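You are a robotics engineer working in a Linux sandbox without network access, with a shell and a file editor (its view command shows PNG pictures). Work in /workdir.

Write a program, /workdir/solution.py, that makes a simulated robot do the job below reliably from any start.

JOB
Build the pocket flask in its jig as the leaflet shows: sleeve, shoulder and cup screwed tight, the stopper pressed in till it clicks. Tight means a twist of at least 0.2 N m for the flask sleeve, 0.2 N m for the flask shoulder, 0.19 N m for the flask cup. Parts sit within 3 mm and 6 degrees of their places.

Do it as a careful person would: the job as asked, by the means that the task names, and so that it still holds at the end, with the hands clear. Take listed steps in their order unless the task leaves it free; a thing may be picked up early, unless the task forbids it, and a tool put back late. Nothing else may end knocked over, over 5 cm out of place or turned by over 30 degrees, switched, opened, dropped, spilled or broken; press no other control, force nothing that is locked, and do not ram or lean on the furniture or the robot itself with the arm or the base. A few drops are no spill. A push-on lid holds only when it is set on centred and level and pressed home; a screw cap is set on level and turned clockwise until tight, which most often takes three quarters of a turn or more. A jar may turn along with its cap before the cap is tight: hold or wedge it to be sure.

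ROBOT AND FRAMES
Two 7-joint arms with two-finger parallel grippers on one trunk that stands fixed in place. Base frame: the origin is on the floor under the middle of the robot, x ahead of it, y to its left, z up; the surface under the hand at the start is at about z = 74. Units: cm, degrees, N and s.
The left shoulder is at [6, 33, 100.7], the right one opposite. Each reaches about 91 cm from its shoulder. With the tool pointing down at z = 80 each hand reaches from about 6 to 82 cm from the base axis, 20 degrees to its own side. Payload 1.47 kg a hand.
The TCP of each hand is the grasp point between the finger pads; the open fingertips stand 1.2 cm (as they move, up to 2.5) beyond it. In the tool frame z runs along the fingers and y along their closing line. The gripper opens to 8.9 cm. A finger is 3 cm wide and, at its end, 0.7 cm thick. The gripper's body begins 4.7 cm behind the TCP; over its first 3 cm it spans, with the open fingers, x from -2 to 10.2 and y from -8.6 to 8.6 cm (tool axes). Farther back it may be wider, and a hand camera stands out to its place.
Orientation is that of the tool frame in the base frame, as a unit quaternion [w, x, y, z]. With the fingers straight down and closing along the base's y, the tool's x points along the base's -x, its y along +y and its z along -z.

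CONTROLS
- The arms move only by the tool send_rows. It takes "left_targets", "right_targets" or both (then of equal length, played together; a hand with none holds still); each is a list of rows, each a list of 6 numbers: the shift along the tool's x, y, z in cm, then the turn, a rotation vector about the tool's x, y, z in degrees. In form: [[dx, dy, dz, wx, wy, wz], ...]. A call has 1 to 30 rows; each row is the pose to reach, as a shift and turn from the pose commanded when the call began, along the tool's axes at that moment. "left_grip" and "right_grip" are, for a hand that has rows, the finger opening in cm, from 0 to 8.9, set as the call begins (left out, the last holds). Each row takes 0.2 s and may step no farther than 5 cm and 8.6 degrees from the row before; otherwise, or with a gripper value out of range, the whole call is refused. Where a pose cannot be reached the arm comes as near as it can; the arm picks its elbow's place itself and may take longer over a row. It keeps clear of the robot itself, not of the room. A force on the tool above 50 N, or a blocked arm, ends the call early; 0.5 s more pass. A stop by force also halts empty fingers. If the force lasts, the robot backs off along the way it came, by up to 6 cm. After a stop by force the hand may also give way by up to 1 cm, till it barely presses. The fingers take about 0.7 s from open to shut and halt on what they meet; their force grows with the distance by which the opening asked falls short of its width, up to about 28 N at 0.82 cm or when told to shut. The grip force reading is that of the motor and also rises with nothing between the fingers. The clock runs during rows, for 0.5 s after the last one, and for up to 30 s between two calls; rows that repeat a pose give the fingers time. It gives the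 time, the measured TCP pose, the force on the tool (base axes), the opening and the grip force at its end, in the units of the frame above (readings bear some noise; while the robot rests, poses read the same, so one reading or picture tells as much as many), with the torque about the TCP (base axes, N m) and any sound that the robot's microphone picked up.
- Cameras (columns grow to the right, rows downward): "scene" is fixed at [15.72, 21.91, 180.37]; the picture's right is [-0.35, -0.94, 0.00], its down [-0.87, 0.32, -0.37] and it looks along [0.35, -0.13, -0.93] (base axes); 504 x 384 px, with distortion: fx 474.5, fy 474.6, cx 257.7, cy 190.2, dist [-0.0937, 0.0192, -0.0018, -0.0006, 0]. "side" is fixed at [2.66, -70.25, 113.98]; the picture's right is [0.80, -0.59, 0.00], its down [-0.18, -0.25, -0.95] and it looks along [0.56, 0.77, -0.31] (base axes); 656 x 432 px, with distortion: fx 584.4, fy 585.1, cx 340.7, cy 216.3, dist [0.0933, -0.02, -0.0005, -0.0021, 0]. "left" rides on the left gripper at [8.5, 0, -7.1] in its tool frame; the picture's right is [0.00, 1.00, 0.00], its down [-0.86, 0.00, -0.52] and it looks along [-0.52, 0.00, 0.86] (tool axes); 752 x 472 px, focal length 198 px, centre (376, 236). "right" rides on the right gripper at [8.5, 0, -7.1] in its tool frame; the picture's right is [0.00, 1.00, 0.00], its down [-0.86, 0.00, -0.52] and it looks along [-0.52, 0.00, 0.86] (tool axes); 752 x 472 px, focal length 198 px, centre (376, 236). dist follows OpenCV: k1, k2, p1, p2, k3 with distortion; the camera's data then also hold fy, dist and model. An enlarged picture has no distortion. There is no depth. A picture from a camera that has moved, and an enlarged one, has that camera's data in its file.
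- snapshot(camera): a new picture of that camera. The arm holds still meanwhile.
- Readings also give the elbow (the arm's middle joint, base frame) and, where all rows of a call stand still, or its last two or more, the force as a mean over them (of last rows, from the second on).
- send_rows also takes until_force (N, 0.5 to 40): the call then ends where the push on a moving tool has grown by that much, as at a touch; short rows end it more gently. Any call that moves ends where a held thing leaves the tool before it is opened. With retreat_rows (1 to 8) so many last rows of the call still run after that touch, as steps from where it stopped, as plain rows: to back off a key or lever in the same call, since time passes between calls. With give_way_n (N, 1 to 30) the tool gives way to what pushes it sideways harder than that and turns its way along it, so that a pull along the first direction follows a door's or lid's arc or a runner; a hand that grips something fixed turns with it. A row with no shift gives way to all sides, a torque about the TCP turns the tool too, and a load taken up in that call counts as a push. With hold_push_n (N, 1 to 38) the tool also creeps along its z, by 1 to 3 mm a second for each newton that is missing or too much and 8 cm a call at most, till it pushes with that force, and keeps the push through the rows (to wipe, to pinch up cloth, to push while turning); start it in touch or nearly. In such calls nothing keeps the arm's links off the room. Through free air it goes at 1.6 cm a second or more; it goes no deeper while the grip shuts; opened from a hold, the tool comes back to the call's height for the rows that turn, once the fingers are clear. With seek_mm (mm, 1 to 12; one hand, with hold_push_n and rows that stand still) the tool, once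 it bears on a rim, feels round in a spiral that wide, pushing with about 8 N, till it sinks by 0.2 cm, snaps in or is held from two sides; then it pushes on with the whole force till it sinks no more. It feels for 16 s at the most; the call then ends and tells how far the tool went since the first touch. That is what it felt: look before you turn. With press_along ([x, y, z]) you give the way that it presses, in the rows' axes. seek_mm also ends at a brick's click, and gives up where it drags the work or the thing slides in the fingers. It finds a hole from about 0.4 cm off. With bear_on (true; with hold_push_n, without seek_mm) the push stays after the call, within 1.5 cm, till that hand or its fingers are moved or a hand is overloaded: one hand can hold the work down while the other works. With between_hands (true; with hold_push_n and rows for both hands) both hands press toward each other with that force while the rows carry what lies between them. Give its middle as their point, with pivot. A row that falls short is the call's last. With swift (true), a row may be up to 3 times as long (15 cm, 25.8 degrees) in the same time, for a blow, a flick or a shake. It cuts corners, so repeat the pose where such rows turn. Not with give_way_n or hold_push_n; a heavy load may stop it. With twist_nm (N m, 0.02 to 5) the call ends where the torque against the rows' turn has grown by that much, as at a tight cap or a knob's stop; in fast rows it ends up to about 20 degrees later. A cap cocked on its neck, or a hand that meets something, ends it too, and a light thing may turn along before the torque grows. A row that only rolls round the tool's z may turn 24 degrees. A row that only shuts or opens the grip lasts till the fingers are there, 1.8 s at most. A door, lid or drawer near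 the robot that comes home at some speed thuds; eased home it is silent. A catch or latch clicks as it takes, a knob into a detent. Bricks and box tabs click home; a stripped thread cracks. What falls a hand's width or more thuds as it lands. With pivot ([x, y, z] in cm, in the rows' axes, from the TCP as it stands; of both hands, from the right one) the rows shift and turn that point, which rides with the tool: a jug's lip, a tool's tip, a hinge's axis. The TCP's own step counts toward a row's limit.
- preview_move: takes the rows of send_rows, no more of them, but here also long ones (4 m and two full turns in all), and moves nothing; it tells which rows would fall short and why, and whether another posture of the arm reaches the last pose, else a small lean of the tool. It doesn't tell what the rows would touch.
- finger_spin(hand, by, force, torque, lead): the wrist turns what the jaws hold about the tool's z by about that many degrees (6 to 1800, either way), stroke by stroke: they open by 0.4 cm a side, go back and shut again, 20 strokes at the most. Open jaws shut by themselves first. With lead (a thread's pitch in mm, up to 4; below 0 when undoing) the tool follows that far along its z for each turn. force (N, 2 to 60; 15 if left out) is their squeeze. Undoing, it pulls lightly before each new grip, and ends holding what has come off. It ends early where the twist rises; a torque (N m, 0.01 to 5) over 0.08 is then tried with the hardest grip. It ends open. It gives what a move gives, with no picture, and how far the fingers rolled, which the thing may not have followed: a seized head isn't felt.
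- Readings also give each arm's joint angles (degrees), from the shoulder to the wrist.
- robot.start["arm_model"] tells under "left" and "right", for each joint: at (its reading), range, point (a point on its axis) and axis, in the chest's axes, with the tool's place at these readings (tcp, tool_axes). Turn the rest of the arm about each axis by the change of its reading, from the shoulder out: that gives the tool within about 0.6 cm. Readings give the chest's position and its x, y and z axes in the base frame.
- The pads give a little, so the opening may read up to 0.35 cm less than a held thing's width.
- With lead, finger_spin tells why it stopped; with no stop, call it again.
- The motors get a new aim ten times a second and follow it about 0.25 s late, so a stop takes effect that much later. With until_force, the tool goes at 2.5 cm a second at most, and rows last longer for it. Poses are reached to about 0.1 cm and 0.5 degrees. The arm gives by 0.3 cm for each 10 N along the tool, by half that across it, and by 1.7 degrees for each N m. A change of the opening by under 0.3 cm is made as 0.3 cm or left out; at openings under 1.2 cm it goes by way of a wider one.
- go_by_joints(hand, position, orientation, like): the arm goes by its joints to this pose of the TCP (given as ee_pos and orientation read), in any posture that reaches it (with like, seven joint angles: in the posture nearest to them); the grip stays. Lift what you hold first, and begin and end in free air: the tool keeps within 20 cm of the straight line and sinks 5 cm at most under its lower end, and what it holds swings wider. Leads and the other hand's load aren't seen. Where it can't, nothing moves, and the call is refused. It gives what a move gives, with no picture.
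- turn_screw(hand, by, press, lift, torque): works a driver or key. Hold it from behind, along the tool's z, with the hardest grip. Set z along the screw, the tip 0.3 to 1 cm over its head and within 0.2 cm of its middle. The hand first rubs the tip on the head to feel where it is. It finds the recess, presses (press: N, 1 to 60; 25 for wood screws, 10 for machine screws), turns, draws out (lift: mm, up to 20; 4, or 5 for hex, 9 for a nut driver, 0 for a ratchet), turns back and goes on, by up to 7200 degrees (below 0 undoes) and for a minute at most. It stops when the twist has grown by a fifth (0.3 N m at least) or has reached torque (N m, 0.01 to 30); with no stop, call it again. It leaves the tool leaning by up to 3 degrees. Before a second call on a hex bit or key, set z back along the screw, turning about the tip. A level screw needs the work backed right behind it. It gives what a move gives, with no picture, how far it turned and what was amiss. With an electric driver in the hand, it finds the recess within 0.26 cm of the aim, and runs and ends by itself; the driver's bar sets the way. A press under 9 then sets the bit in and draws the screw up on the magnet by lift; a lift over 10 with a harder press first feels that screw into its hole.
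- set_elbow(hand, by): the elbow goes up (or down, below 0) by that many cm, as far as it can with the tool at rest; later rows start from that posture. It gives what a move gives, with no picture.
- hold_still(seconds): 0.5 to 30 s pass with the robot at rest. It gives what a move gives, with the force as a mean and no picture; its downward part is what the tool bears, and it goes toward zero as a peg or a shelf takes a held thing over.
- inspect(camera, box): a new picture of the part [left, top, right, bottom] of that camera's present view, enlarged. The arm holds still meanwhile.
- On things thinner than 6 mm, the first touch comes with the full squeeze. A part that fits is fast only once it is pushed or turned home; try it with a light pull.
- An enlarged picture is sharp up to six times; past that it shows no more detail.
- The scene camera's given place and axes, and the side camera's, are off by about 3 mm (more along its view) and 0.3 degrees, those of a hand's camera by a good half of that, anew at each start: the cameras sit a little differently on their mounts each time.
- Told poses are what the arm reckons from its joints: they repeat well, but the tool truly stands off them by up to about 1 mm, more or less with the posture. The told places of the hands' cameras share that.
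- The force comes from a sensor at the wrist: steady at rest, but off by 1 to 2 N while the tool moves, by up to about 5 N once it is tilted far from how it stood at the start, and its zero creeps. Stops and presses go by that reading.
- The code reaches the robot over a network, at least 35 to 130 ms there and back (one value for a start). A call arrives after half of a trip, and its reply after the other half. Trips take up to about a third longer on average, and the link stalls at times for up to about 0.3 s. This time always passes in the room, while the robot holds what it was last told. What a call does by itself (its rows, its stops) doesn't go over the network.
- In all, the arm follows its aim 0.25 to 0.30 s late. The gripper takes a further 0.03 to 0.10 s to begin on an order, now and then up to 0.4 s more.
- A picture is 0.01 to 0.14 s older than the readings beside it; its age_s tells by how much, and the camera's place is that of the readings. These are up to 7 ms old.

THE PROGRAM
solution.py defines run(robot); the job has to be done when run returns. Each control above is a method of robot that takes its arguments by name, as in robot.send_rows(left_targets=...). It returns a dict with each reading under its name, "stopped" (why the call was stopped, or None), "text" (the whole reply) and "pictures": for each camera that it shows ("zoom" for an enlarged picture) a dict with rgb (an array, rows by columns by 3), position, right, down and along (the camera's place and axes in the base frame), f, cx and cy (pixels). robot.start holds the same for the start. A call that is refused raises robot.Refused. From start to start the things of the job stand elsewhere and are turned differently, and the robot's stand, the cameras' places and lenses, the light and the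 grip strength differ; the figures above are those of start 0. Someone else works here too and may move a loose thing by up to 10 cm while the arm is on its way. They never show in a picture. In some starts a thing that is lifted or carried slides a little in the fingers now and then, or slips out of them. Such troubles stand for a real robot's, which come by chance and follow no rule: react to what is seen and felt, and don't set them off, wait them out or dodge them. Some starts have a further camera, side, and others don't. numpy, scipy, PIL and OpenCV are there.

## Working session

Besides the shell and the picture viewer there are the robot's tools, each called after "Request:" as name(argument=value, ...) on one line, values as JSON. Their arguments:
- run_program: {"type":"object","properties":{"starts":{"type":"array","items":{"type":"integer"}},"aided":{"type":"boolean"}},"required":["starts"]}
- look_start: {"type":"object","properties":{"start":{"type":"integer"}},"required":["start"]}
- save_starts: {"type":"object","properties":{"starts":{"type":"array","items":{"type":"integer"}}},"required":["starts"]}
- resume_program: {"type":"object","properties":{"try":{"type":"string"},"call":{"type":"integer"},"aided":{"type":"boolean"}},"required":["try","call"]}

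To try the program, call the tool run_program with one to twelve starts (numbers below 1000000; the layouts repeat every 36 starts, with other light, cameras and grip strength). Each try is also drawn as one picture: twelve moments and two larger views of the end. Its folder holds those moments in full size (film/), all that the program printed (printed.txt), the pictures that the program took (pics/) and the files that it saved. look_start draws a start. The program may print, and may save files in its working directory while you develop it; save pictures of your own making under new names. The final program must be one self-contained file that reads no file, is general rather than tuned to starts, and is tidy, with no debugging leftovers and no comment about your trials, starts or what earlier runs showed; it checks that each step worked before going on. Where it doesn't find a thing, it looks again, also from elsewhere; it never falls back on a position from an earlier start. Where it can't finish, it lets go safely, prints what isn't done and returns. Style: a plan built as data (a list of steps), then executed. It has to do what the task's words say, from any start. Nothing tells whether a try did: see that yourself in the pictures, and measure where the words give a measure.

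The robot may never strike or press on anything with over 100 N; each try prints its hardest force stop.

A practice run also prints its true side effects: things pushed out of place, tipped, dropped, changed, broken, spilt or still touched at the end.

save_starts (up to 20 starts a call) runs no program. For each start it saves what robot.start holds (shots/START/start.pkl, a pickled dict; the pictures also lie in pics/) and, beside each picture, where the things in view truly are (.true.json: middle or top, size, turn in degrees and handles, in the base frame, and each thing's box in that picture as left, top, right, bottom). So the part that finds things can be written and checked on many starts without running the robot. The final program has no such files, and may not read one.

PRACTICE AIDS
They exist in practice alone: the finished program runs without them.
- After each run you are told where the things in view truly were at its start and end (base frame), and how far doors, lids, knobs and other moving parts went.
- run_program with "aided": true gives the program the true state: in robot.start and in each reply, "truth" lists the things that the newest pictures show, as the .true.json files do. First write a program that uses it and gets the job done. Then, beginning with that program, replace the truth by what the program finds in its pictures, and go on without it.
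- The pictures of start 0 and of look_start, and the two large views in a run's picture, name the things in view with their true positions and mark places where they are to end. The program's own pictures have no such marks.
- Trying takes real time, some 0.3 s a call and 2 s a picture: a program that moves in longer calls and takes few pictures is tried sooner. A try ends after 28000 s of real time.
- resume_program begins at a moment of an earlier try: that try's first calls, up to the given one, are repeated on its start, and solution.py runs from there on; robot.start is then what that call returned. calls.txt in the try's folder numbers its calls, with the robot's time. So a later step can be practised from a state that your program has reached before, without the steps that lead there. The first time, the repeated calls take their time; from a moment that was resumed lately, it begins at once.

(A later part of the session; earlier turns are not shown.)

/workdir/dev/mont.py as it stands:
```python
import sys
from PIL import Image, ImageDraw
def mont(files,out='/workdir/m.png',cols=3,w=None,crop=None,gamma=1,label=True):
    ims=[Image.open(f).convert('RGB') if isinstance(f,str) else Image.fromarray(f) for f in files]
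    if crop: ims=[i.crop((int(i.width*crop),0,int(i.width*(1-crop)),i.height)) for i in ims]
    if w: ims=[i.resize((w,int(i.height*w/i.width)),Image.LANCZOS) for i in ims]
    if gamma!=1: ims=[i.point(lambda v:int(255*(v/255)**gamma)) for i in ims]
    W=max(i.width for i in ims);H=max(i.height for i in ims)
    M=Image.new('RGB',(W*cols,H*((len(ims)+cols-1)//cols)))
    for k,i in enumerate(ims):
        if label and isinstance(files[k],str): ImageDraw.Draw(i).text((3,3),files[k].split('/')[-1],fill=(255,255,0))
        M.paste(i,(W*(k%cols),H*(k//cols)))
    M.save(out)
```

Request:
run_program(starts=[336,337,338,339,340,341,342,343,344,345,346,347])

```text
start 336: the program ran to its end; ended at 826 s after 292 calls; force stops 0; side effects: none; picture: runs/052_start336/film.png
truly, at the start (base frame, cm): flask foot middle [49.3, 24.8, 75.6], turned 177.0 degrees; foot spring middle [65.2, -2.7, 74.8], turned 47.0 degrees; liner cushion middle [35.1, 33.9, 75.1], turned 112.0 degrees; slim glass liner middle [47.2, -10.0, 80.2], turned -26.0 degrees; spacer ring middle [45.7, 13.3, 74.6], turned 99.0 degrees; neck seal middle [43.8, 6.2, 74.4], turned -174.0 degrees; carrying ring middle [57.5, -20.6, 76.3], turned -90.0 degrees; inner beaker middle [34.4, 1.5, 75.3], turned -16.0 degrees; flask sleeve middle [48.1, 40.7, 76.9], turned 50.0 degrees; flask shoulder middle [34.7, 17.8, 76.0], turned 77.0 degrees; flask stopper middle [43.3, -17.3, 75.3], turned 60.0 degrees; flask cup middle [41.6, -32.2, 76.0], turned 158.0 degrees; test flask middle [59.5, -50.0, 83.9], turned -90.0 degrees; temperature probe middle [40.7, -46.4, 74.7], turned 0.0 degrees; temperature probe middle [48.7, -46.4, 74.7], turned 0.0 degrees
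truly, at the end (base frame, cm): flask foot middle [51.5, 4.0, 76.8], turned 149.0 degrees; foot spring middle [51.5, 4.0, 77.6], turned 52.0 degrees; liner cushion middle [51.5, 4.1, 79.1], turned 108.0 degrees; slim glass liner middle [51.4, 4.0, 85.1], turned -26.0 degrees; spacer ring middle [51.4, 4.0, 89.3], turned 97.0 degrees; neck seal middle [51.3, 4.1, 91.2], turned -177.0 degrees; carrying ring middle [51.5, 3.0, 92.1], turned -90.0 degrees; inner beaker middle [51.5, 4.1, 94.7], turned -18.0 degrees; flask sleeve middle [51.5, 4.0, 84.1], turned 99.0 degrees; flask shoulder middle [51.5, 4.0, 92.0], turned -104.0 degrees; flask stopper middle [51.5, 4.0, 94.1], turned 59.0 degrees; flask cup middle [51.5, 4.0, 94.5], turned -23.0 degrees; test flask middle [59.5, -50.0, 83.9], turned -90.0 degrees; temperature probe middle [48.7, -46.4, 74.7], turned 0.0 degrees; temperature probe middle [40.7, -46.4, 74.7], turned 0.0 degrees; temperature probe middle [44.7, -47.6, 74.7], turned 0.0 degrees
flask foot: done
foot spring: done
liner cushion: done
glass liner: done
spacer ring: done
flask sleeve: done
neck seal: done
flask shoulder: done
carrying ring: done
flask stopper: done
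inner beaker: done
flask cup: done
The flask is built.

start 337: the program ran to its end; ended at 1647 s after 631 calls; force stops 0; side effects: none; picture: runs/052_start337/film.png
truly, at the start (base frame, cm): flask foot middle [34.5, 23.9, 75.6], turned 100.0 degrees; foot spring middle [47.5, -18.7, 74.8], turned 83.0 degrees; liner cushion middle [59.6, 13.2, 75.1], turned 78.0 degrees; slim glass liner middle [64.8, -7.4, 80.2], turned -37.0 degrees; spacer ring middle [36.7, 13.5, 74.6], turned 67.0 degrees; neck seal middle [33.9, -11.9, 74.4], turned -166.0 degrees; carrying ring middle [57.5, -20.6, 76.3], turned -90.0 degrees; inner beaker middle [41.8, -32.8, 75.3], turned -107.0 degrees; flask sleeve middle [50.7, 30.4, 76.9], turned 19.0 degrees; flask shoulder middle [51.4, -5.9, 76.0], turned -54.0 degrees; flask stopper middle [41.3, -6.8, 75.3], turned 94.0 degrees; flask cup middle [64.2, 2.3, 76.0], turned 134.0 degrees; temperature probe middle [40.7, -46.4, 74.7], turned 0.0 degrees; test flask middle [59.5, -50.0, 83.9], turned -90.0 degrees; temperature probe middle [48.7, -46.4, 74.7], turned 0.0 degrees; temperature probe middle [44.7, -47.6, 74.7], turned 0.0 degrees
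truly, at the end (base frame, cm): flask foot middle [49.5, 5.1, 79.3], turned 59.0 degrees; foot spring middle [48.8, 5.5, 79.1], turned 62.0 degrees; liner cushion middle [47.5, 6.2, 78.8], turned 62.0 degrees; slim glass liner middle [42.2, 8.9, 77.7], turned -143.0 degrees; spacer ring middle [38.5, 10.9, 77.1], turned 62.0 degrees; neck seal middle [36.8, 11.7, 76.7], turned -104.0 degrees; carrying ring middle [58.2, -5.0, 74.3], turned 176.0 degrees; inner beaker middle [41.8, -32.8, 75.3], turned -107.0 degrees; flask sleeve middle [43.1, 8.5, 78.1], turned 61.0 degrees; flask shoulder middle [36.2, 12.1, 76.8], turned 48.0 degrees; flask stopper middle [41.3, -6.8, 75.3], turned 94.0 degrees; flask cup middle [64.2, 2.3, 76.0], turned 134.0 degrees; test flask middle [59.5, -50.0, 83.9], turned -90.0 degrees; temperature probe middle [48.7, -46.4, 74.7], turned 0.0 degrees; temperature probe middle [40.7, -46.4, 74.7], turned 0.0 degrees; temperature probe middle [44.7, -47.6, 74.7], turned 0.0 degrees
flask foot: done
foot spring: done
liner cushion: done
glass liner: the glass liner does not show where it was looked for
glass liner: done
spacer ring: done
flask sleeve: done
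neck seal: done
flask shoulder: done
carrying ring: it does not show on the jig
carrying ring: it does not show on the jig
carrying ring: the fingers do not hold it as meant
carrying ring: there is no way to take it
carrying ring: there is no way to take it
carrying ring: there is no way to take it
carrying ring: there is no way to take it
carrying ring: there is no way to take it
carrying ring: there is no way to take it
carrying ring: there is no way to take it
Not done: carrying ring, flask stopper, inner beaker, flask cup

start 338: the program ran to its end; ended at 875 s after 313 calls; force stops 0; side effects: none; picture: runs/052_start338/film.png
truly, at the start (base frame, cm): flask foot middle [79.0, 7.3, 75.6], turned 101.0 degrees; foot spring middle [52.2, 5.1, 74.8], turned -16.0 degrees; liner cushion middle [77.2, 20.0, 75.2], turned -173.0 degrees; slim glass liner middle [54.1, 16.3, 80.2], turned 111.0 degrees; spacer ring middle [49.9, 31.0, 74.6], turned -36.0 degrees; neck seal middle [56.4, -7.0, 74.4], turned 67.0 degrees; carrying ring middle [72.5, -15.6, 76.3], turned -90.0 degrees; inner beaker middle [46.1, 12.6, 75.3], turned -93.0 degrees; flask sleeve middle [60.0, 42.5, 76.9], turned -177.0 degrees; flask shoulder middle [63.0, 25.4, 76.0], turned -155.0 degrees; flask stopper middle [62.0, 0.7, 75.3], turned -41.0 degrees; flask cup middle [69.6, -27.9, 76.0], turned 31.0 degrees; temperature probe middle [47.7, -41.4, 74.7], turned 0.0 degrees; temperature probe middle [55.7, -41.4, 74.7], turned 0.0 degrees; temperature probe middle [51.7, -42.6, 74.7], turned 0.0 degrees; temperature probe middle [59.7, -42.6, 74.7], turned 0.0 degrees
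truly, at the end (base frame, cm): flask foot middle [66.5, 9.0, 76.8], turned 90.0 degrees; foot spring middle [66.5, 9.0, 77.6], turned -8.0 degrees; liner cushion middle [66.6, 9.1, 79.1], turned -170.0 degrees; slim glass liner middle [66.5, 9.0, 85.1], turned 113.0 degrees; spacer ring middle [66.5, 9.0, 89.3], turned -36.0 degrees; neck seal middle [66.6, 9.0, 91.2], turned 19.0 degrees; carrying ring middle [66.6, 8.0, 92.1], turned -88.0 degrees; inner beaker middle [66.5, 9.0, 94.7], turned -93.0 degrees; flask sleeve middle [66.5, 9.0, 84.1], turned 93.0 degrees; flask shoulder middle [66.5, 9.0, 92.0], turned 25.0 degrees; flask stopper middle [66.5, 9.0, 94.1], turned -42.0 degrees; flask cup middle [66.5, 9.0, 94.5], turned 151.0 degrees; temperature probe middle [47.7, -41.4, 74.7], turned 0.0 degrees; temperature probe middle [51.7, -42.6, 74.7], turned 0.0 degrees; temperature probe middle [55.7, -41.4, 74.7], turned 0.0 degrees; temperature probe middle [59.7, -42.6, 74.7], turned 0.0 degrees
flask foot: done
foot spring: done
liner cushion: done
glass liner: done
spacer ring: done
flask sleeve: done
neck seal: done
flask shoulder: done
carrying ring: done
flask stopper: done
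inner beaker: done
flask cup: done
The flask is built.

start 339: the program ran to its end; ended at 867 s after 320 calls; force stops 0; side effects: none; picture: runs/052_start339/film.png
truly, at the start (base frame, cm): flask foot middle [53.8, 3.9, 75.6], turned -64.0 degrees; foot spring middle [61.4, -13.8, 74.8], turned -155.0 degrees; liner cushion middle [49.8, 19.0, 75.1], turned -143.0 degrees; slim glass liner middle [59.7, 21.8, 80.2], turned -67.0 degrees; spacer ring middle [54.5, 32.5, 74.6], turned -6.0 degrees; neck seal middle [82.9, -8.3, 74.4], turned -73.0 degrees; carrying ring middle [72.5, -25.6, 76.3], turned -90.0 degrees; inner beaker middle [45.2, -19.6, 75.3], turned 30.0 degrees; flask sleeve middle [75.8, 25.6, 76.9], turned 29.0 degrees; flask shoulder middle [54.6, -11.2, 76.0], turned 32.0 degrees; flask stopper middle [60.0, -31.1, 75.3], turned 140.0 degrees; flask cup middle [56.4, -23.5, 76.0], turned -149.0 degrees
truly, at the end (base frame, cm): flask foot middle [66.5, -1.0, 76.8], turned -91.0 degrees; foot spring middle [66.4, -1.0, 77.6], turned -158.0 degrees; liner cushion middle [66.4, -1.0, 79.1], turned -147.0 degrees; slim glass liner middle [66.4, -1.0, 85.1], turned -66.0 degrees; spacer ring middle [66.4, -1.0, 89.3], turned 24.0 degrees; neck seal middle [66.4, -1.0, 91.2], turned -99.0 degrees; carrying ring middle [66.6, -2.0, 92.1], turned -89.0 degrees; inner beaker middle [66.5, -1.0, 94.7], turned -61.0 degrees; flask sleeve middle [66.5, -1.0, 84.1], turned -103.0 degrees; flask shoulder middle [66.5, -1.0, 92.0], turned -159.0 degrees; flask stopper middle [66.5, -1.0, 94.1], turned 139.0 degrees; flask cup middle [66.5, -1.0, 94.5], turned -19.0 degrees; temperature probe middle [47.7, -51.4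, 74.7], turned 0.0 degrees; temperature probe middle [51.7, -52.6, 74.7], turned 0.0 degrees; temperature probe middle [55.7, -51.4, 74.7], turned 0.0 degrees; temperature probe middle [59.7, -52.6, 74.7], turned 0.0 degrees
flask foot: done
foot spring: done
liner cushion: done
glass liner: done
spacer ring: done
flask sleeve: done
neck seal: done
flask shoulder: done
carrying ring: done
flask stopper: done
inner beaker: done
flask cup: done
The flask is built.

start 340: the program ran to its end; ended at 938 s after 332 calls; force stops 0; side effects: none; picture: runs/052_start340/film.png
truly, at the start (base frame, cm): flask foot middle [82.9, 34.7, 75.6], turned 72.0 degrees; foot spring middle [51.3, -23.1, 74.8], turned -100.0 degrees; liner cushion middle [59.7, -2.7, 75.1], turned 49.0 degrees; slim glass liner middle [52.7, 7.7, 80.2], turned 101.0 degrees; spacer ring middle [66.6, 17.5, 74.6], turned -168.0 degrees; neck seal middle [53.6, 38.2, 74.4], turned -114.0 degrees; carrying ring middle [72.5, -15.6, 76.3], turned -90.0 degrees; inner beaker middle [79.6, 9.1, 75.3], turned -157.0 degrees; flask sleeve middle [67.8, 35.7, 76.9], turned -46.0 degrees; flask shoulder middle [62.9, -16.7, 76.0], turned -129.0 degrees; flask stopper middle [55.0, -29.5, 75.3], turned 155.0 degrees; flask cup middle [73.8, -26.0, 76.0], turned -158.0 degrees; temperature probe middle [47.7, -41.4, 74.7], turned 0.0 degrees; temperature probe middle [51.7, -42.6, 74.7], turned 0.0 degrees; temperature probe middle [55.7, -41.4, 74.7], turned 0.0 degrees; temperature probe middle [59.7, -42.6, 74.7], turned 0.0 degrees
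truly, at the end (base frame, cm): flask foot middle [66.5, 9.0, 76.8], turned 91.0 degrees; foot spring middle [66.5, 8.9, 77.6], turned -159.0 degrees; liner cushion middle [66.5, 9.0, 79.1], turned 50.0 degrees; slim glass liner middle [66.6, 8.9, 85.1], turned 103.0 degrees; spacer ring middle [66.6, 9.0, 89.3], turned -166.0 degrees; neck seal middle [66.6, 8.9, 91.2], turned -110.0 degrees; carrying ring middle [66.6, 8.0, 92.1], turned -85.0 degrees; inner beaker middle [66.4, 9.0, 94.7], turned -154.0 degrees; flask sleeve middle [66.5, 9.0, 84.1], turned -128.0 degrees; flask shoulder middle [66.5, 9.0, 92.0], turned 1.0 degrees; flask stopper middle [66.5, 9.0, 94.1], turned -103.0 degrees; flask cup middle [66.5, 9.0, 94.5], turned 25.0 degrees; temperature probe middle [47.7, -41.4, 74.7], turned 0.0 degrees; temperature probe middle [51.7, -42.6, 74.7], turned 0.0 degrees; temperature probe middle [55.7, -41.4, 74.7], turned 0.0 degrees; temperature probe middle [59.7, -42.6, 74.7], turned 0.0 degrees
flask foot: done
foot spring: done
liner cushion: done
glass liner: done
spacer ring: done
flask sleeve: done
neck seal: done
flask shoulder: the flask shoulder does not show where it was looked for
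flask shoulder: done
carrying ring: done
flask stopper: done
inner beaker: done
flask cup: done
The flask is built.

start 341: the program ran to its end; ended at 894 s after 316 calls; force stops 0; side effects: none; picture: runs/052_start341/film.png
truly, at the start (base frame, cm): flask foot middle [49.6, -14.3, 75.6], turned 80.0 degrees; foot spring middle [58.6, -43.0, 74.8], turned -60.0 degrees; liner cushion middle [71.3, 17.5, 75.1], turned 143.0 degrees; slim glass liner middle [52.1, 12.3, 80.2], turned -33.0 degrees; spacer ring middle [57.2, 34.2, 74.6], turned 2.0 degrees; neck seal middle [41.6, 8.7, 74.4], turned -158.0 degrees; carrying ring middle [62.4, -25.5, 76.3], turned -90.0 degrees; inner beaker middle [51.7, -25.3, 75.3], turned 76.0 degrees; flask sleeve middle [41.0, 24.3, 76.9], turned 58.0 degrees; flask shoulder middle [40.9, -7.5, 76.0], turned -104.0 degrees; flask stopper middle [70.8, 9.3, 75.3], turned 62.0 degrees; flask cup middle [43.2, -37.4, 76.0], turned -11.0 degrees; temperature probe middle [37.7, -51.4, 74.7], turned 0.0 degrees; temperature probe middle [45.7, -51.4, 74.7], turned 0.0 degrees; temperature probe middle [41.7, -52.6, 74.7], turned 0.0 degrees; temperature probe middle [49.7, -52.6, 74.7], turned 0.0 degrees
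truly, at the end (base frame, cm): flask foot middle [56.5, -1.0, 76.8], turned 90.0 degrees; foot spring middle [56.5, -1.0, 77.6], turned -8.0 degrees; liner cushion middle [56.5, -1.0, 79.1], turned 141.0 degrees; slim glass liner middle [56.5, -1.0, 85.1], turned -32.0 degrees; spacer ring middle [56.5, -1.0, 89.3], turned 3.0 degrees; neck seal middle [56.5, -1.1, 91.2], turned -154.0 degrees; carrying ring middle [56.6, -2.1, 92.1], turned -86.0 degrees; inner beaker middle [56.5, -1.0, 94.7], turned 78.0 degrees; flask sleeve middle [56.5, -1.0, 84.1], turned 90.0 degrees; flask shoulder middle [56.5, -1.0, 92.0], turned 76.0 degrees; flask stopper middle [56.5, -1.0, 94.1], turned 63.0 degrees; flask cup middle [56.5, -1.0, 94.5], turned 170.0 degrees; temperature probe middle [45.7, -51.4, 74.7], turned 0.0 degrees; test flask middle [64.5, -55.0, 83.9], turned -90.0 degrees; temperature probe middle [53.7, -51.4, 74.7], turned 0.0 degrees; temperature probe middle [49.7, -52.6, 74.7], turned 0.0 degrees
flask foot: done
foot spring: the foot spring does not show where it was looked for
foot spring: done
liner cushion: done
glass liner: done
spacer ring: done
flask sleeve: done
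neck seal: done
flask shoulder: done
carrying ring: done
flask stopper: done
inner beaker: done
flask cup: done
The flask is built.

start 342: the program ran to its end; ended at 884 s after 317 calls; force stops 0; side effects: none; picture: runs/052_start342/film.png
truly, at the start (base frame, cm): flask foot middle [63.5, 16.5, 75.6], turned -72.0 degrees; foot spring middle [83.4, -14.7, 74.8], turned -12.0 degrees; liner cushion middle [77.7, 7.6, 75.1], turned 165.0 degrees; slim glass liner middle [48.5, 12.4, 80.2], turned 108.0 degrees; spacer ring middle [61.6, 26.6, 74.6], turned -68.0 degrees; neck seal middle [76.5, -3.5, 74.4], turned -170.0 degrees; carrying ring middle [72.5, -20.6, 76.3], turned -90.0 degrees; inner beaker middle [58.0, 2.1, 75.3], turned 87.0 degrees; flask sleeve middle [73.1, 40.8, 76.9], turned 53.0 degrees; flask shoulder middle [52.3, -6.0, 76.0], turned 134.0 degrees; flask stopper middle [61.6, -34.6, 75.3], turned 138.0 degrees; flask cup middle [63.4, -13.4, 76.0], turned -177.0 degrees
truly, at the end (base frame, cm): flask foot middle [66.5, 4.0, 76.8], turned -89.0 degrees; foot spring middle [66.5, 4.0, 77.6], turned 33.0 degrees; liner cushion middle [66.5, 4.1, 79.1], turned 170.0 degrees; slim glass liner middle [66.5, 4.1, 85.1], turned 110.0 degrees; spacer ring middle [66.5, 4.1, 89.3], turned -70.0 degrees; neck seal middle [66.4, 4.1, 91.2], turned -160.0 degrees; carrying ring middle [66.5, 3.0, 92.1], turned -86.0 degrees; inner beaker middle [66.5, 4.0, 94.7], turned 89.0 degrees; flask sleeve middle [66.5, 4.0, 84.1], turned -120.0 degrees; flask shoulder middle [66.5, 4.0, 92.0], turned 26.0 degrees; flask stopper middle [66.5, 4.0, 94.1], turned -144.0 degrees; flask cup middle [66.5, 4.0, 94.5],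 turned -1.0 degrees; temperature probe middle [47.7, -46.4, 74.7], turned 0.0 degrees; temperature probe middle [51.7, -47.6, 74.7], turned 0.0 degrees; temperature probe middle [55.7, -46.4, 74.7], turned 0.0 degrees; temperature probe middle [59.7, -47.6, 74.7], turned 0.0 degrees
flask foot: done
foot spring: done
liner cushion: done
glass liner: done
spacer ring: done
flask sleeve: done
neck seal: done
flask shoulder: done
carrying ring: done
flask stopper: done
inner beaker: done
flask cup: done
The flask is built.

start 343: the program ran to its end; ended at 826 s after 288 calls; force stops 0; side effects: none; picture: runs/052_start343/film.png
truly, at the start (base frame, cm): flask foot middle [49.2, 33.7, 75.6], turned 170.0 degrees; foot spring middle [48.5, -1.8, 74.8], turned 84.0 degrees; liner cushion middle [78.3, 18.1, 75.1], turned 18.0 degrees; slim glass liner middle [55.3, 18.6, 80.2], turned -169.0 degrees; spacer ring middle [64.7, 17.1, 74.6], turned -169.0 degrees; neck seal middle [58.7, 3.2, 74.4], turned -165.0 degrees; carrying ring middle [72.5, -15.5, 76.3], turned -90.0 degrees; inner beaker middle [49.7, 4.2, 75.3], turned 90.0 degrees; flask sleeve middle [78.6, 43.7, 76.9], turned -144.0 degrees; flask shoulder middle [47.4, 17.8, 76.0], turned -3.0 degrees; flask stopper middle [74.4, 0.0, 75.3], turned 111.0 degrees; flask cup middle [58.8, -19.6, 76.0], turned -31.0 degrees; temperature probe middle [47.7, -41.4, 74.7], turned 0.0 degrees; temperature probe middle [55.7, -41.4, 74.7], turned 0.0 degrees; temperature probe middle [51.7, -42.6, 74.7], turned 0.0 degrees; temperature probe middle [59.7, -42.6, 74.7], turned 0.0 degrees
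truly, at the end (base frame, cm): flask foot middle [66.5, 9.0, 76.8], turned 150.0 degrees; foot spring middle [66.5, 8.9, 77.6], turned 43.0 degrees; liner cushion middle [66.5, 9.0, 79.1], turned 19.0 degrees; slim glass liner middle [66.5, 9.0, 85.1], turned -168.0 degrees; spacer ring middle [66.5, 9.0, 89.3], turned -168.0 degrees; neck seal middle [66.5, 9.0, 91.2], turned -168.0 degrees; carrying ring middle [66.5, 7.9, 92.1], turned -87.0 degrees; inner beaker middle [66.5, 9.0, 94.7], turned 87.0 degrees; flask sleeve middle [66.5, 9.0, 84.1], turned -130.0 degrees; flask shoulder middle [66.5, 9.0, 92.0], turned 178.0 degrees; flask stopper middle [66.5, 9.0, 94.1], turned 112.0 degrees; flask cup middle [66.5, 9.0, 94.5], turned 109.0 degrees; temperature probe middle [47.7, -41.4, 74.7], turned 0.0 degrees; temperature probe middle [51.7, -42.6, 74.7], turned 0.0 degrees; temperature probe middle [55.7, -41.4, 74.7], turned 0.0 degrees; temperature probe middle [59.7, -42.6, 74.7], turned 0.0 degrees
flask foot: done
foot spring: done
liner cushion: done
glass liner: done
spacer ring: done
flask sleeve: done
neck seal: done
flask shoulder: done
carrying ring: done
flask stopper: done
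inner beaker: done
flask cup: done
The flask is built.

start 344: the program ran to its end; ended at 1294 s after 474 calls; force stops 0; side effects: none; picture: runs/052_start344/film.png
truly, at the start (base frame, cm): flask foot middle [53.6, 17.1, 75.6], turned -92.0 degrees; foot spring middle [74.1, -10.9, 74.8], turned 140.0 degrees; liner cushion middle [65.3, -10.4, 75.1], turned 15.0 degrees; slim glass liner middle [43.7, -4.7, 80.2], turned -4.0 degrees; spacer ring middle [74.9, 13.8, 74.6], turned -87.0 degrees; neck seal middle [60.2, 9.1, 74.4], turned 162.0 degrees; carrying ring middle [67.5, -25.6, 76.3], turned -90.0 degrees; inner beaker middle [45.4, -23.0, 75.3], turned 44.0 degrees; flask sleeve middle [42.4, 25.2, 76.9], turned -56.0 degrees; flask shoulder middle [71.2, 2.3, 76.0], turned 55.0 degrees; flask stopper middle [56.3, -17.2, 75.3], turned -44.0 degrees; flask cup middle [62.5, -35.2, 76.0], turned 43.0 degrees
truly, at the end (base frame, cm): flask foot middle [53.6, 17.1, 75.6], turned -92.0 degrees; foot spring middle [74.1, -10.9, 74.8], turned 140.0 degrees; liner cushion middle [65.3, -10.4, 75.1], turned 15.0 degrees; slim glass liner middle [43.7, -4.7, 80.2], turned -4.0 degrees; spacer ring middle [74.9, 13.8, 74.6], turned -87.0 degrees; neck seal middle [60.2, 9.1, 74.4], turned 162.0 degrees; carrying ring middle [67.5, -25.6, 76.3], turned -90.0 degrees; inner beaker middle [45.4, -23.0, 75.3], turned 44.0 degrees; flask sleeve middle [42.4, 25.2, 76.9], turned -56.0 degrees; flask shoulder middle [71.2, 2.3, 76.0], turned 55.0 degrees; flask stopper middle [56.3, -17.2, 75.3], turned -44.0 degrees; flask cup middle [62.5, -35.2, 76.0], turned 43.0 degrees; temperature probe middle [42.7, -51.4, 74.7],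 turned 0.0 degrees; temperature probe middle [50.7, -51.4, 74.7], turned 0.0 degrees; temperature probe middle [46.7, -52.6, 74.7], turned 0.0 degrees; temperature probe middle [54.7, -52.6, 74.7], turned 0.0 degrees
flask foot: the jig does not show clearly
flask foot: the jig does not show clearly
flask foot: the jig does not show clearly
flask foot: the jig does not show clearly
flask foot: the jig does not show clearly
flask foot: the jig does not show clearly
flask foot: the jig does not show clearly
flask foot: the jig does not show clearly
flask foot: the jig does not show clearly
flask foot: the jig does not show clearly
Not done: flask foot, foot spring, liner cushion, glass liner, spacer ring, flask sleeve, neck seal, flask shoulder, carrying ring, flask stopper, inner beaker, flask cup

start 345: the program ran to its end; ended at 1127 s after 417 calls; force stops 0; side effects: none; picture: runs/052_start345/film.png
truly, at the start (base frame, cm): flask foot middle [49.0, 14.0, 75.6], turned 109.0 degrees; foot spring middle [58.9, -10.2, 75.6], turned 60.0 degrees; liner cushion middle [39.0, 27.6, 75.1], turned 121.0 degrees; slim glass liner middle [69.4, 18.7, 80.2], turned 134.0 degrees; spacer ring middle [38.4, 11.1, 74.6], turned -27.0 degrees; neck seal middle [61.3, 12.2, 74.4], turned 58.0 degrees; carrying ring middle [62.5, -20.6, 76.3], turned -90.0 degrees; inner beaker middle [44.6, 3.3, 75.3], turned 101.0 degrees; flask sleeve middle [55.9, 26.7, 76.9], turned 35.0 degrees; flask shoulder middle [66.8, -32.7, 76.0], turned -92.0 degrees; flask stopper middle [70.0, -12.8, 75.3], turned 177.0 degrees; flask cup middle [48.9, -6.2, 76.0], turned -136.0 degrees; temperature probe middle [45.7, -46.4, 74.7], turned 0.0 degrees;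 temperature probe middle [37.7, -46.4, 74.7], turned 0.0 degrees; temperature probe middle [41.7, -47.6, 74.7], turned 0.0 degrees; temperature probe middle [49.7, -47.6, 74.7], turned 0.0 degrees
truly, at the end (base frame, cm): flask foot middle [56.6, 4.0, 76.8], turned 90.0 degrees; foot spring middle [56.8, 3.6, 78.0], turned 47.0 degrees; liner cushion middle [39.0, 27.6, 75.1], turned 121.0 degrees; slim glass liner middle [69.4, 18.7, 80.2], turned 134.0 degrees; spacer ring middle [38.4, 11.1, 74.6], turned -27.0 degrees; neck seal middle [61.3, 12.2, 74.4], turned 58.0 degrees; carrying ring middle [62.5, -20.6, 76.3], turned -90.0 degrees; inner beaker middle [70.4, 36.1, 75.3], turned 100.0 degrees; flask sleeve middle [55.9, 26.7, 76.9], turned 35.0 degrees; flask shoulder middle [66.8, -32.7, 76.0], turned -92.0 degrees; flask stopper middle [70.0, -12.8, 75.3], turned 177.0 degrees; flask cup middle [48.9, -6.2, 76.0], turned -136.0 degrees; temperature probe middle [45.7, -46.4, 74.7], turned 0.0 degrees; test flask middle [64.5, -50.0, 83.9], turned -90.0 degrees; temperature probe middle [53.7, -46.4, 74.7], turned 0.0 degrees; temperature probe middle [49.7, -47.6, 74.7], turned 0.0 degrees
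flask foot: done
foot spring: it sits askew
foot spring: the fingers met something beside it
foot spring: the fingers met something beside it
foot spring: the fingers met something beside it
foot spring: the fingers met something beside it
foot spring: the fingers do not hold it as meant
foot spring: the foot spring does not show where it was looked for
foot spring: the foot spring does not show where it was looked for
foot spring: the foot spring does not show where it was looked for
foot spring: the foot spring does not show where it was looked for
Not done: foot spring, liner cushion, glass liner, spacer ring, flask sleeve, neck seal, flask shoulder, carrying ring, flask stopper, inner beaker, flask cup

start 346: the program ran to its end; ended at 913 s after 341 calls; force stops 0; side effects: none; picture: runs/052_start346/film.png
truly, at the start (base frame, cm): flask foot middle [71.4, 1.6, 75.6], turned -128.0 degrees; foot spring middle [75.8, -14.5, 74.8], turned 19.0 degrees; liner cushion middle [56.0, 18.9, 75.1], turned -168.0 degrees; slim glass liner middle [80.2, 36.6, 80.2], turned 119.0 degrees; spacer ring middle [61.2, 44.6, 74.6], turned 13.0 degrees; neck seal middle [54.9, 26.7, 74.4], turned -154.0 degrees; carrying ring middle [67.5, -15.6, 76.3], turned -90.0 degrees; inner beaker middle [67.6, -24.3, 75.3], turned -89.0 degrees; flask sleeve middle [74.2, 16.5, 76.9], turned 38.0 degrees; flask shoulder middle [50.0, 10.3, 76.0], turned 67.0 degrees; flask stopper middle [60.2, -8.3, 75.3], turned -134.0 degrees; flask cup middle [56.3, -20.1, 76.0], turned -8.0 degrees
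truly, at the end (base frame, cm): flask foot middle [61.5, 9.0, 76.8], turned -150.0 degrees; foot spring middle [61.5, 8.9, 77.6], turned 21.0 degrees; liner cushion middle [61.5, 8.9, 79.1], turned -165.0 degrees; slim glass liner middle [61.5, 8.9, 85.1], turned 119.0 degrees; spacer ring middle [61.5, 8.9, 89.3], turned 13.0 degrees; neck seal middle [61.6, 8.9, 91.2], turned -151.0 degrees; carrying ring middle [61.5, 8.0, 92.1], turned -86.0 degrees; inner beaker middle [61.5, 9.0, 94.7], turned -116.0 degrees; flask sleeve middle [61.5, 9.0, 84.1], turned 132.0 degrees; flask shoulder middle [61.5, 9.0, 92.0], turned -113.0 degrees; flask stopper middle [61.5, 9.0, 94.1], turned -142.0 degrees; flask cup middle [61.5, 9.0, 94.5], turned 124.0 degrees; temperature probe middle [42.7, -41.4, 74.7], turned 0.0 degrees; temperature probe middle [50.7, -41.4, 74.7], turned 0.0 degrees; temperature probe middle [46.7, -42.6, 74.7], turned 0.0 degrees; temperature probe middle [54.7, -42.6, 74.7], turned 0.0 degrees
flask foot: done
foot spring: done
liner cushion: done
glass liner: done
spacer ring: done
flask sleeve: the flask sleeve does not show where it was looked for
flask sleeve: done
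neck seal: done
flask shoulder: done
carrying ring: done
flask stopper: done
inner beaker: done
flask cup: done
The flask is built.

start 347: the program ran to its end; ended at 934 s after 325 calls; force stops 0; side effects: none; picture: runs/052_start347/film.png
truly, at the start (base frame, cm): flask foot middle [59.0, 20.7, 75.6], turned 136.0 degrees; foot spring middle [52.3, -24.4, 74.8], turned 152.0 degrees; liner cushion middle [72.3, 8.8, 75.1], turned -71.0 degrees; slim glass liner middle [73.0, -9.1, 80.2], turned 21.0 degrees; spacer ring middle [55.1, 2.3, 74.6], turned 91.0 degrees; neck seal middle [73.9, -2.7, 74.4], turned -61.0 degrees; carrying ring middle [72.5, -25.6, 76.3], turned -90.0 degrees; inner beaker middle [58.0, -9.7, 75.3], turned 71.0 degrees; flask sleeve middle [72.8, 31.5, 76.9], turned 83.0 degrees; flask shoulder middle [58.0, -39.7, 76.0], turned 158.0 degrees; flask stopper middle [66.0, -11.0, 75.3], turned 6.0 degrees; flask cup middle [86.6, -27.4, 76.0], turned 47.0 degrees; temperature probe middle [47.7, -51.4, 74.7], turned 0.0 degrees; temperature probe middle [55.7, -51.4, 74.7], turned 0.0 degrees; temperature probe middle [51.7, -52.6, 74.7], turned 0.0 degrees; temperature probe middle [59.7, -52.6, 74.7], turned 0.0 degrees
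truly, at the end (base frame, cm): flask foot middle [66.5, -1.0, 76.8], turned 148.0 degrees; foot spring middle [66.5, -1.0, 77.6], turned 144.0 degrees; liner cushion middle [66.5, -1.0, 79.1], turned -74.0 degrees; slim glass liner middle [66.5, -1.0, 85.1], turned 19.0 degrees; spacer ring middle [66.5, -1.0, 89.3], turned 87.0 degrees; neck seal middle [66.5, -1.0, 91.2], turned -25.0 degrees; carrying ring middle [66.5, -2.1, 92.1], turned -91.0 degrees; inner beaker middle [66.5, -1.0, 94.7], turned 100.0 degrees; flask sleeve middle [66.5, -1.0, 84.1], turned 89.0 degrees; flask shoulder middle [66.5, -1.0, 92.0], turned 36.0 degrees; flask stopper middle [66.5, -1.0, 94.1], turned -2.0 degrees; flask cup middle [66.5, -1.0, 94.5], turned -134.0 degrees; temperature probe middle [47.7, -51.4, 74.7], turned 0.0 degrees; temperature probe middle [51.7, -52.6, 74.7], turned 0.0 degrees; temperature probe middle [55.7, -51.4, 74.7], turned 0.0 degrees; temperature probe middle [59.7, -52.6, 74.7], turned 0.0 degrees
flask foot: done
foot spring: done
liner cushion: done
glass liner: done
spacer ring: done
flask sleeve: done
neck seal: done
flask shoulder: done
carrying ring: done
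flask stopper: done
inner beaker: done
flask cup: done
The flask is built.
```

View /workdir/runs/052_start337/film.png

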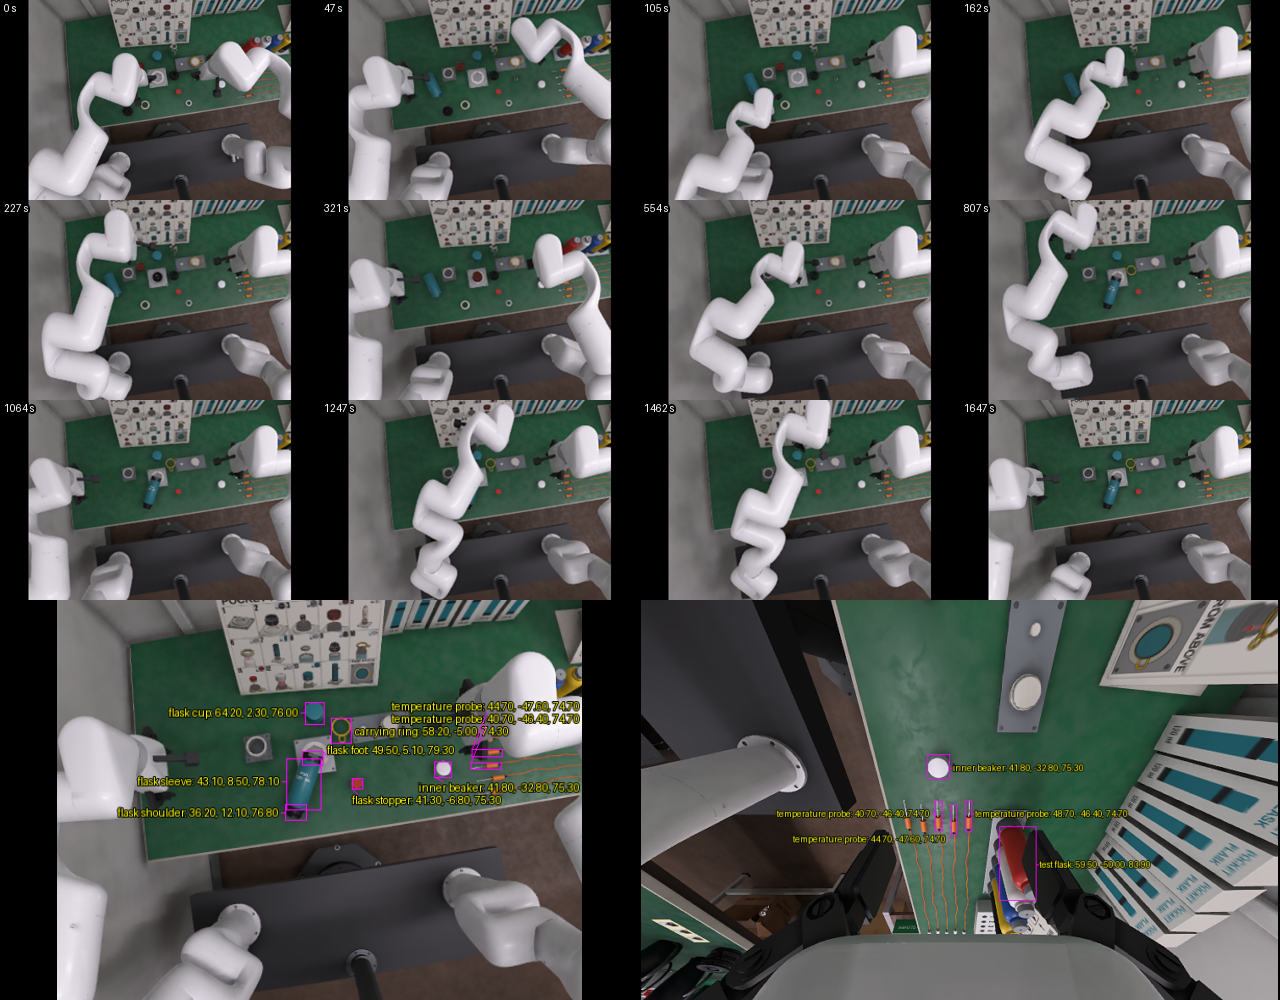

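```bash
cd /workdir; for s in 344 345; do echo == $s; awk '$1>30 && $1<125 {printf "%s:%s ", $1, substr($4,1,4)}' runs/052_start$s/calls.txt; echo; ls runs/052_start$s/pics | grep png | grep -v "^0*0_" | sort -n | sed -n 1,34p | tr '\n' ' '; echo; done; echo == 337; awk '$1>275 && $1<420 {printf "%s:%s ", $1, substr($4,1,4)}' runs/052_start337/calls.txt; echo; ls runs/052_start337/pics | grep png | sort -n | sed -n 65,110p | tr '\n' ' '; cat runs/052_start344/pics/$(ls runs/052_start344/pics | grep zoom.json | head -1)
```

```text
== 344
31:snap 32:send 33:snap 34:go_b 35:send 36:send 37:send 38:insp 39:send 40:send 41:insp 42:send 43:send 44:send 45:insp 46:send 47:send 48:insp 49:send 50:send 51:send 52:send 53:snap 54:send 55:snap 56:send 57:snap 58:send 59:snap 60:send 61:snap 62:send 63:snap 64:send 65:go_b 66:send 67:send 68:send 69:snap 70:go_b 71:send 72:snap 73:send 74:snap 75:send 76:snap 77:send 78:snap 79:send 80:snap 81:send 82:send 83:send 84:insp 85:send 86:send 87:insp 88:send 89:send 90:send 91:insp 92:send 93:send 94:insp 95:go_b 96:send 97:go_b 98:send 99:send 100:send 101:snap 102:send 103:snap 104:send 105:snap 106:send 107:snap 108:send 109:snap 110:send 111:snap 112:send 113:go_b 114:send 115:send 116:send 117:snap 118:send 119:snap 120:send 121:snap 122:send 123:snap 124:send 
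007_left.png 010_left.png 012_left.png 014_left.png 017_left.png 020_left.png 027_right.png 031_right.png 033_right.png 035_right.png 038_right.png 040_right.png 048_zoom.png 052_zoom.png 059_zoom.png 063_zoom.png 069_left.png 071_left.png 074_left.png 076_left.png 078_left.png 080_left.png 088_right.png 091_right.png 093_right.png 096_right.png 098_right.png 100_right.png 105_zoom.png 109_zoom.png 115_zoom.png 118_zoom.png 126_left.png 128_left.png 
== 345
31:snap 32:send 33:snap 34:go_b 35:send 36:send 37:send 38:insp 39:send 40:send 41:insp 42:send 43:send 44:send 45:insp 46:send 47:send 48:insp 49:send 50:send 51:send 52:insp 53:send 54:send 55:insp 56:send 57:send 58:insp 59:send 60:send 61:send 62:send 63:send 64:insp 65:insp 66:send 67:send 68:send 69:send 70:insp 71:send 72:go_b 73:send 74:send 75:insp 76:send 77:send 78:send 79:send 80:send 81:insp 82:insp 83:send 84:send 85:send 86:send 87:insp 88:send 89:send 90:send 91:insp 92:send 93:send 94:send 95:send 96:send 97:send 98:send 99:send 100:insp 101:send 102:insp 103:send 104:send 105:send 106:send 107:send 108:send 109:send 110:send 111:insp 112:send 113:send 114:insp 115:send 116:send 117:insp 118:send 119:send 120:send 121:send 122:send 123:send 124:insp 
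007_left.png 010_left.png 012_left.png 014_left.png 017_left.png 020_left.png 027_right.png 031_right.png 033_right.png 035_right.png 038_right.png 040_right.png 048_zoom.png 052_zoom.png 058_zoom.png 062_zoom.png 068_zoom.png 072_zoom.png 076_zoom.png 083_zoom.png 084_zoom.png 089_zoom.png 096_zoom.png 102_zoom.png 103_zoom.png 109_zoom.png 115_zoom.png 126_zoom.png 128_zoom.png 139_zoom.png 142_zoom.png 146_zoom.png 154_zoom.png 156_zoom.png 
== 337
276:insp 277:send 278:insp 279:send 280:insp 281:go_b 282:send 283:send 284:send 285:snap 286:send 287:snap 288:send 289:snap 290:send 291:snap 292:send 293:snap 294:send 295:snap 296:send 297:send 298:send 299:send 300:snap 301:send 302:snap 303:send 304:snap 305:send 306:snap 307:send 308:snap 309:send 310:snap 311:go_b 312:send 313:send 314:send 315:insp 316:send 317:send 318:send 319:insp 320:send 321:send 322:send 323:send 324:send 325:send 326:insp 327:insp 328:send 329:send 330:send 331:send 332:insp 333:send 334:send 335:send 336:insp 337:send 338:insp 339:send 340:insp 341:send 342:insp 343:send 344:send 345:send 346:snap 347:go_b 348:send 349:snap 350:send 351:snap 352:send 353:snap 354:send 355:snap 356:send 357:snap 358:send 359:go_b 360:send 361:send 362:send 363:snap 364:send 365:snap 366:send 367:snap 368:send 369:snap 370:send 371:snap 372:send 373:snap 374:send 375:send 376:insp 377:go_b 378:send 379:send 380:insp 381:send 382:send 383:send 384:send 385:go_b 386:send 387:send 388:send 389:send 390:snap 391:send 392:snap 393:send 394:snap 395:send 396:snap 397:send 398:snap 399:send 400:snap 401:go_b 402:send 403:go_b 404:send 405:send 406:send 407:snap 408:send 409:snap 410:send 411:snap 412:send 413:snap 414:send 415:snap 416:send 417:snap 418:go_b 419:send 
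261_zoom.png 262_zoom.png 268_zoom.png 271_zoom.png 279_zoom.png 280_zoom.png 287_zoom.png 290_zoom.png 296_zoom.png 297_zoom.png 306_zoom.png 307_zoom.png 312_zoom.png 316_zoom.png 319_zoom.png 321_zoom.png 323_zoom.png 328_left.png 330_left.png 333_left.png 335_left.png 337_left.png 339_left.png 344_right.png 346_right.png 348_right.png 350_right.png 352_right.png 354_right.png 360_zoom.png 364_zoom.png 372_zoom.png 373_zoom.png 378_zoom.png 382_zoom.png 384_zoom.png 387_zoom.png 389_zoom.png 393_left.png 396_left.png 398_left.png 400_left.png 402_left.png 404_left.png 411_right.png 413_right.png {"position": [35.69, -6.92, 100.56], "right": [-0.2606, 0.9655, 0.0007], "down": [0.8272, 0.223, 0.5159], "along": [0.4979, 0.135, -0.8567], "f": 556.3, "cx": 378.8, "cy": 320.2, "age_s": 0.02}
```

```bash
cd /workdir/dev; cat > zs.py <<'P'
import sys,glob,cv2,numpy as np
from PIL import Image
from mont import mont
ims=[]
for a in sys.argv[1:]:
    run,ns=a.split(':')
    for n in ns.split(','):
        f=glob.glob(f'/workdir/runs/{run}/pics/{int(n):03d}_*.png')[0]
        im=np.array(Image.open(f).convert('RGB')); im=(255*(im/255.)**.7).astype(np.uint8); im=cv2.resize(im,(752,472))[:,126:626]
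        im=cv2.resize(im,(375,354),interpolation=cv2.INTER_AREA); cv2.putText(im,run[9:]+' '+n,(4,16),0,.5,(255,255,0),1); ims.append(im)
mont(ims,cols=4)
P
python3 zs.py 052_start337:297,306,307,312,316,319,321,323,360,364,372,373; sed -n '255,282p' ../runs/052_start337/calls.txt | tr '\n' ';'
```

```text
255 695.7 s inspect;256 696.0 s inspect;257 698.2 s send_rows;258 700.8 s send_rows;259 702.9 s send_rows;260 720.1 s send_rows;261 721.0 s go_by_joints;262 722.8 s send_rows;263 724.4 s send_rows;264 724.5 s inspect;265 725.0 s inspect;266 727.1 s send_rows;267 731.3 s send_rows;268 733.0 s send_rows;269 734.4 s send_rows;270 734.4 s inspect;271 745.0 s send_rows;272 751.5 s send_rows;273 753.2 s send_rows;274 753.3 s inspect;275 764.3 s send_rows;276 764.4 s inspect;277 775.4 s send_rows;278 775.5 s inspect;279 786.5 s send_rows;280 786.5 s inspect;281 792.9 s go_by_joints;282 799.5 s send_rows;
```

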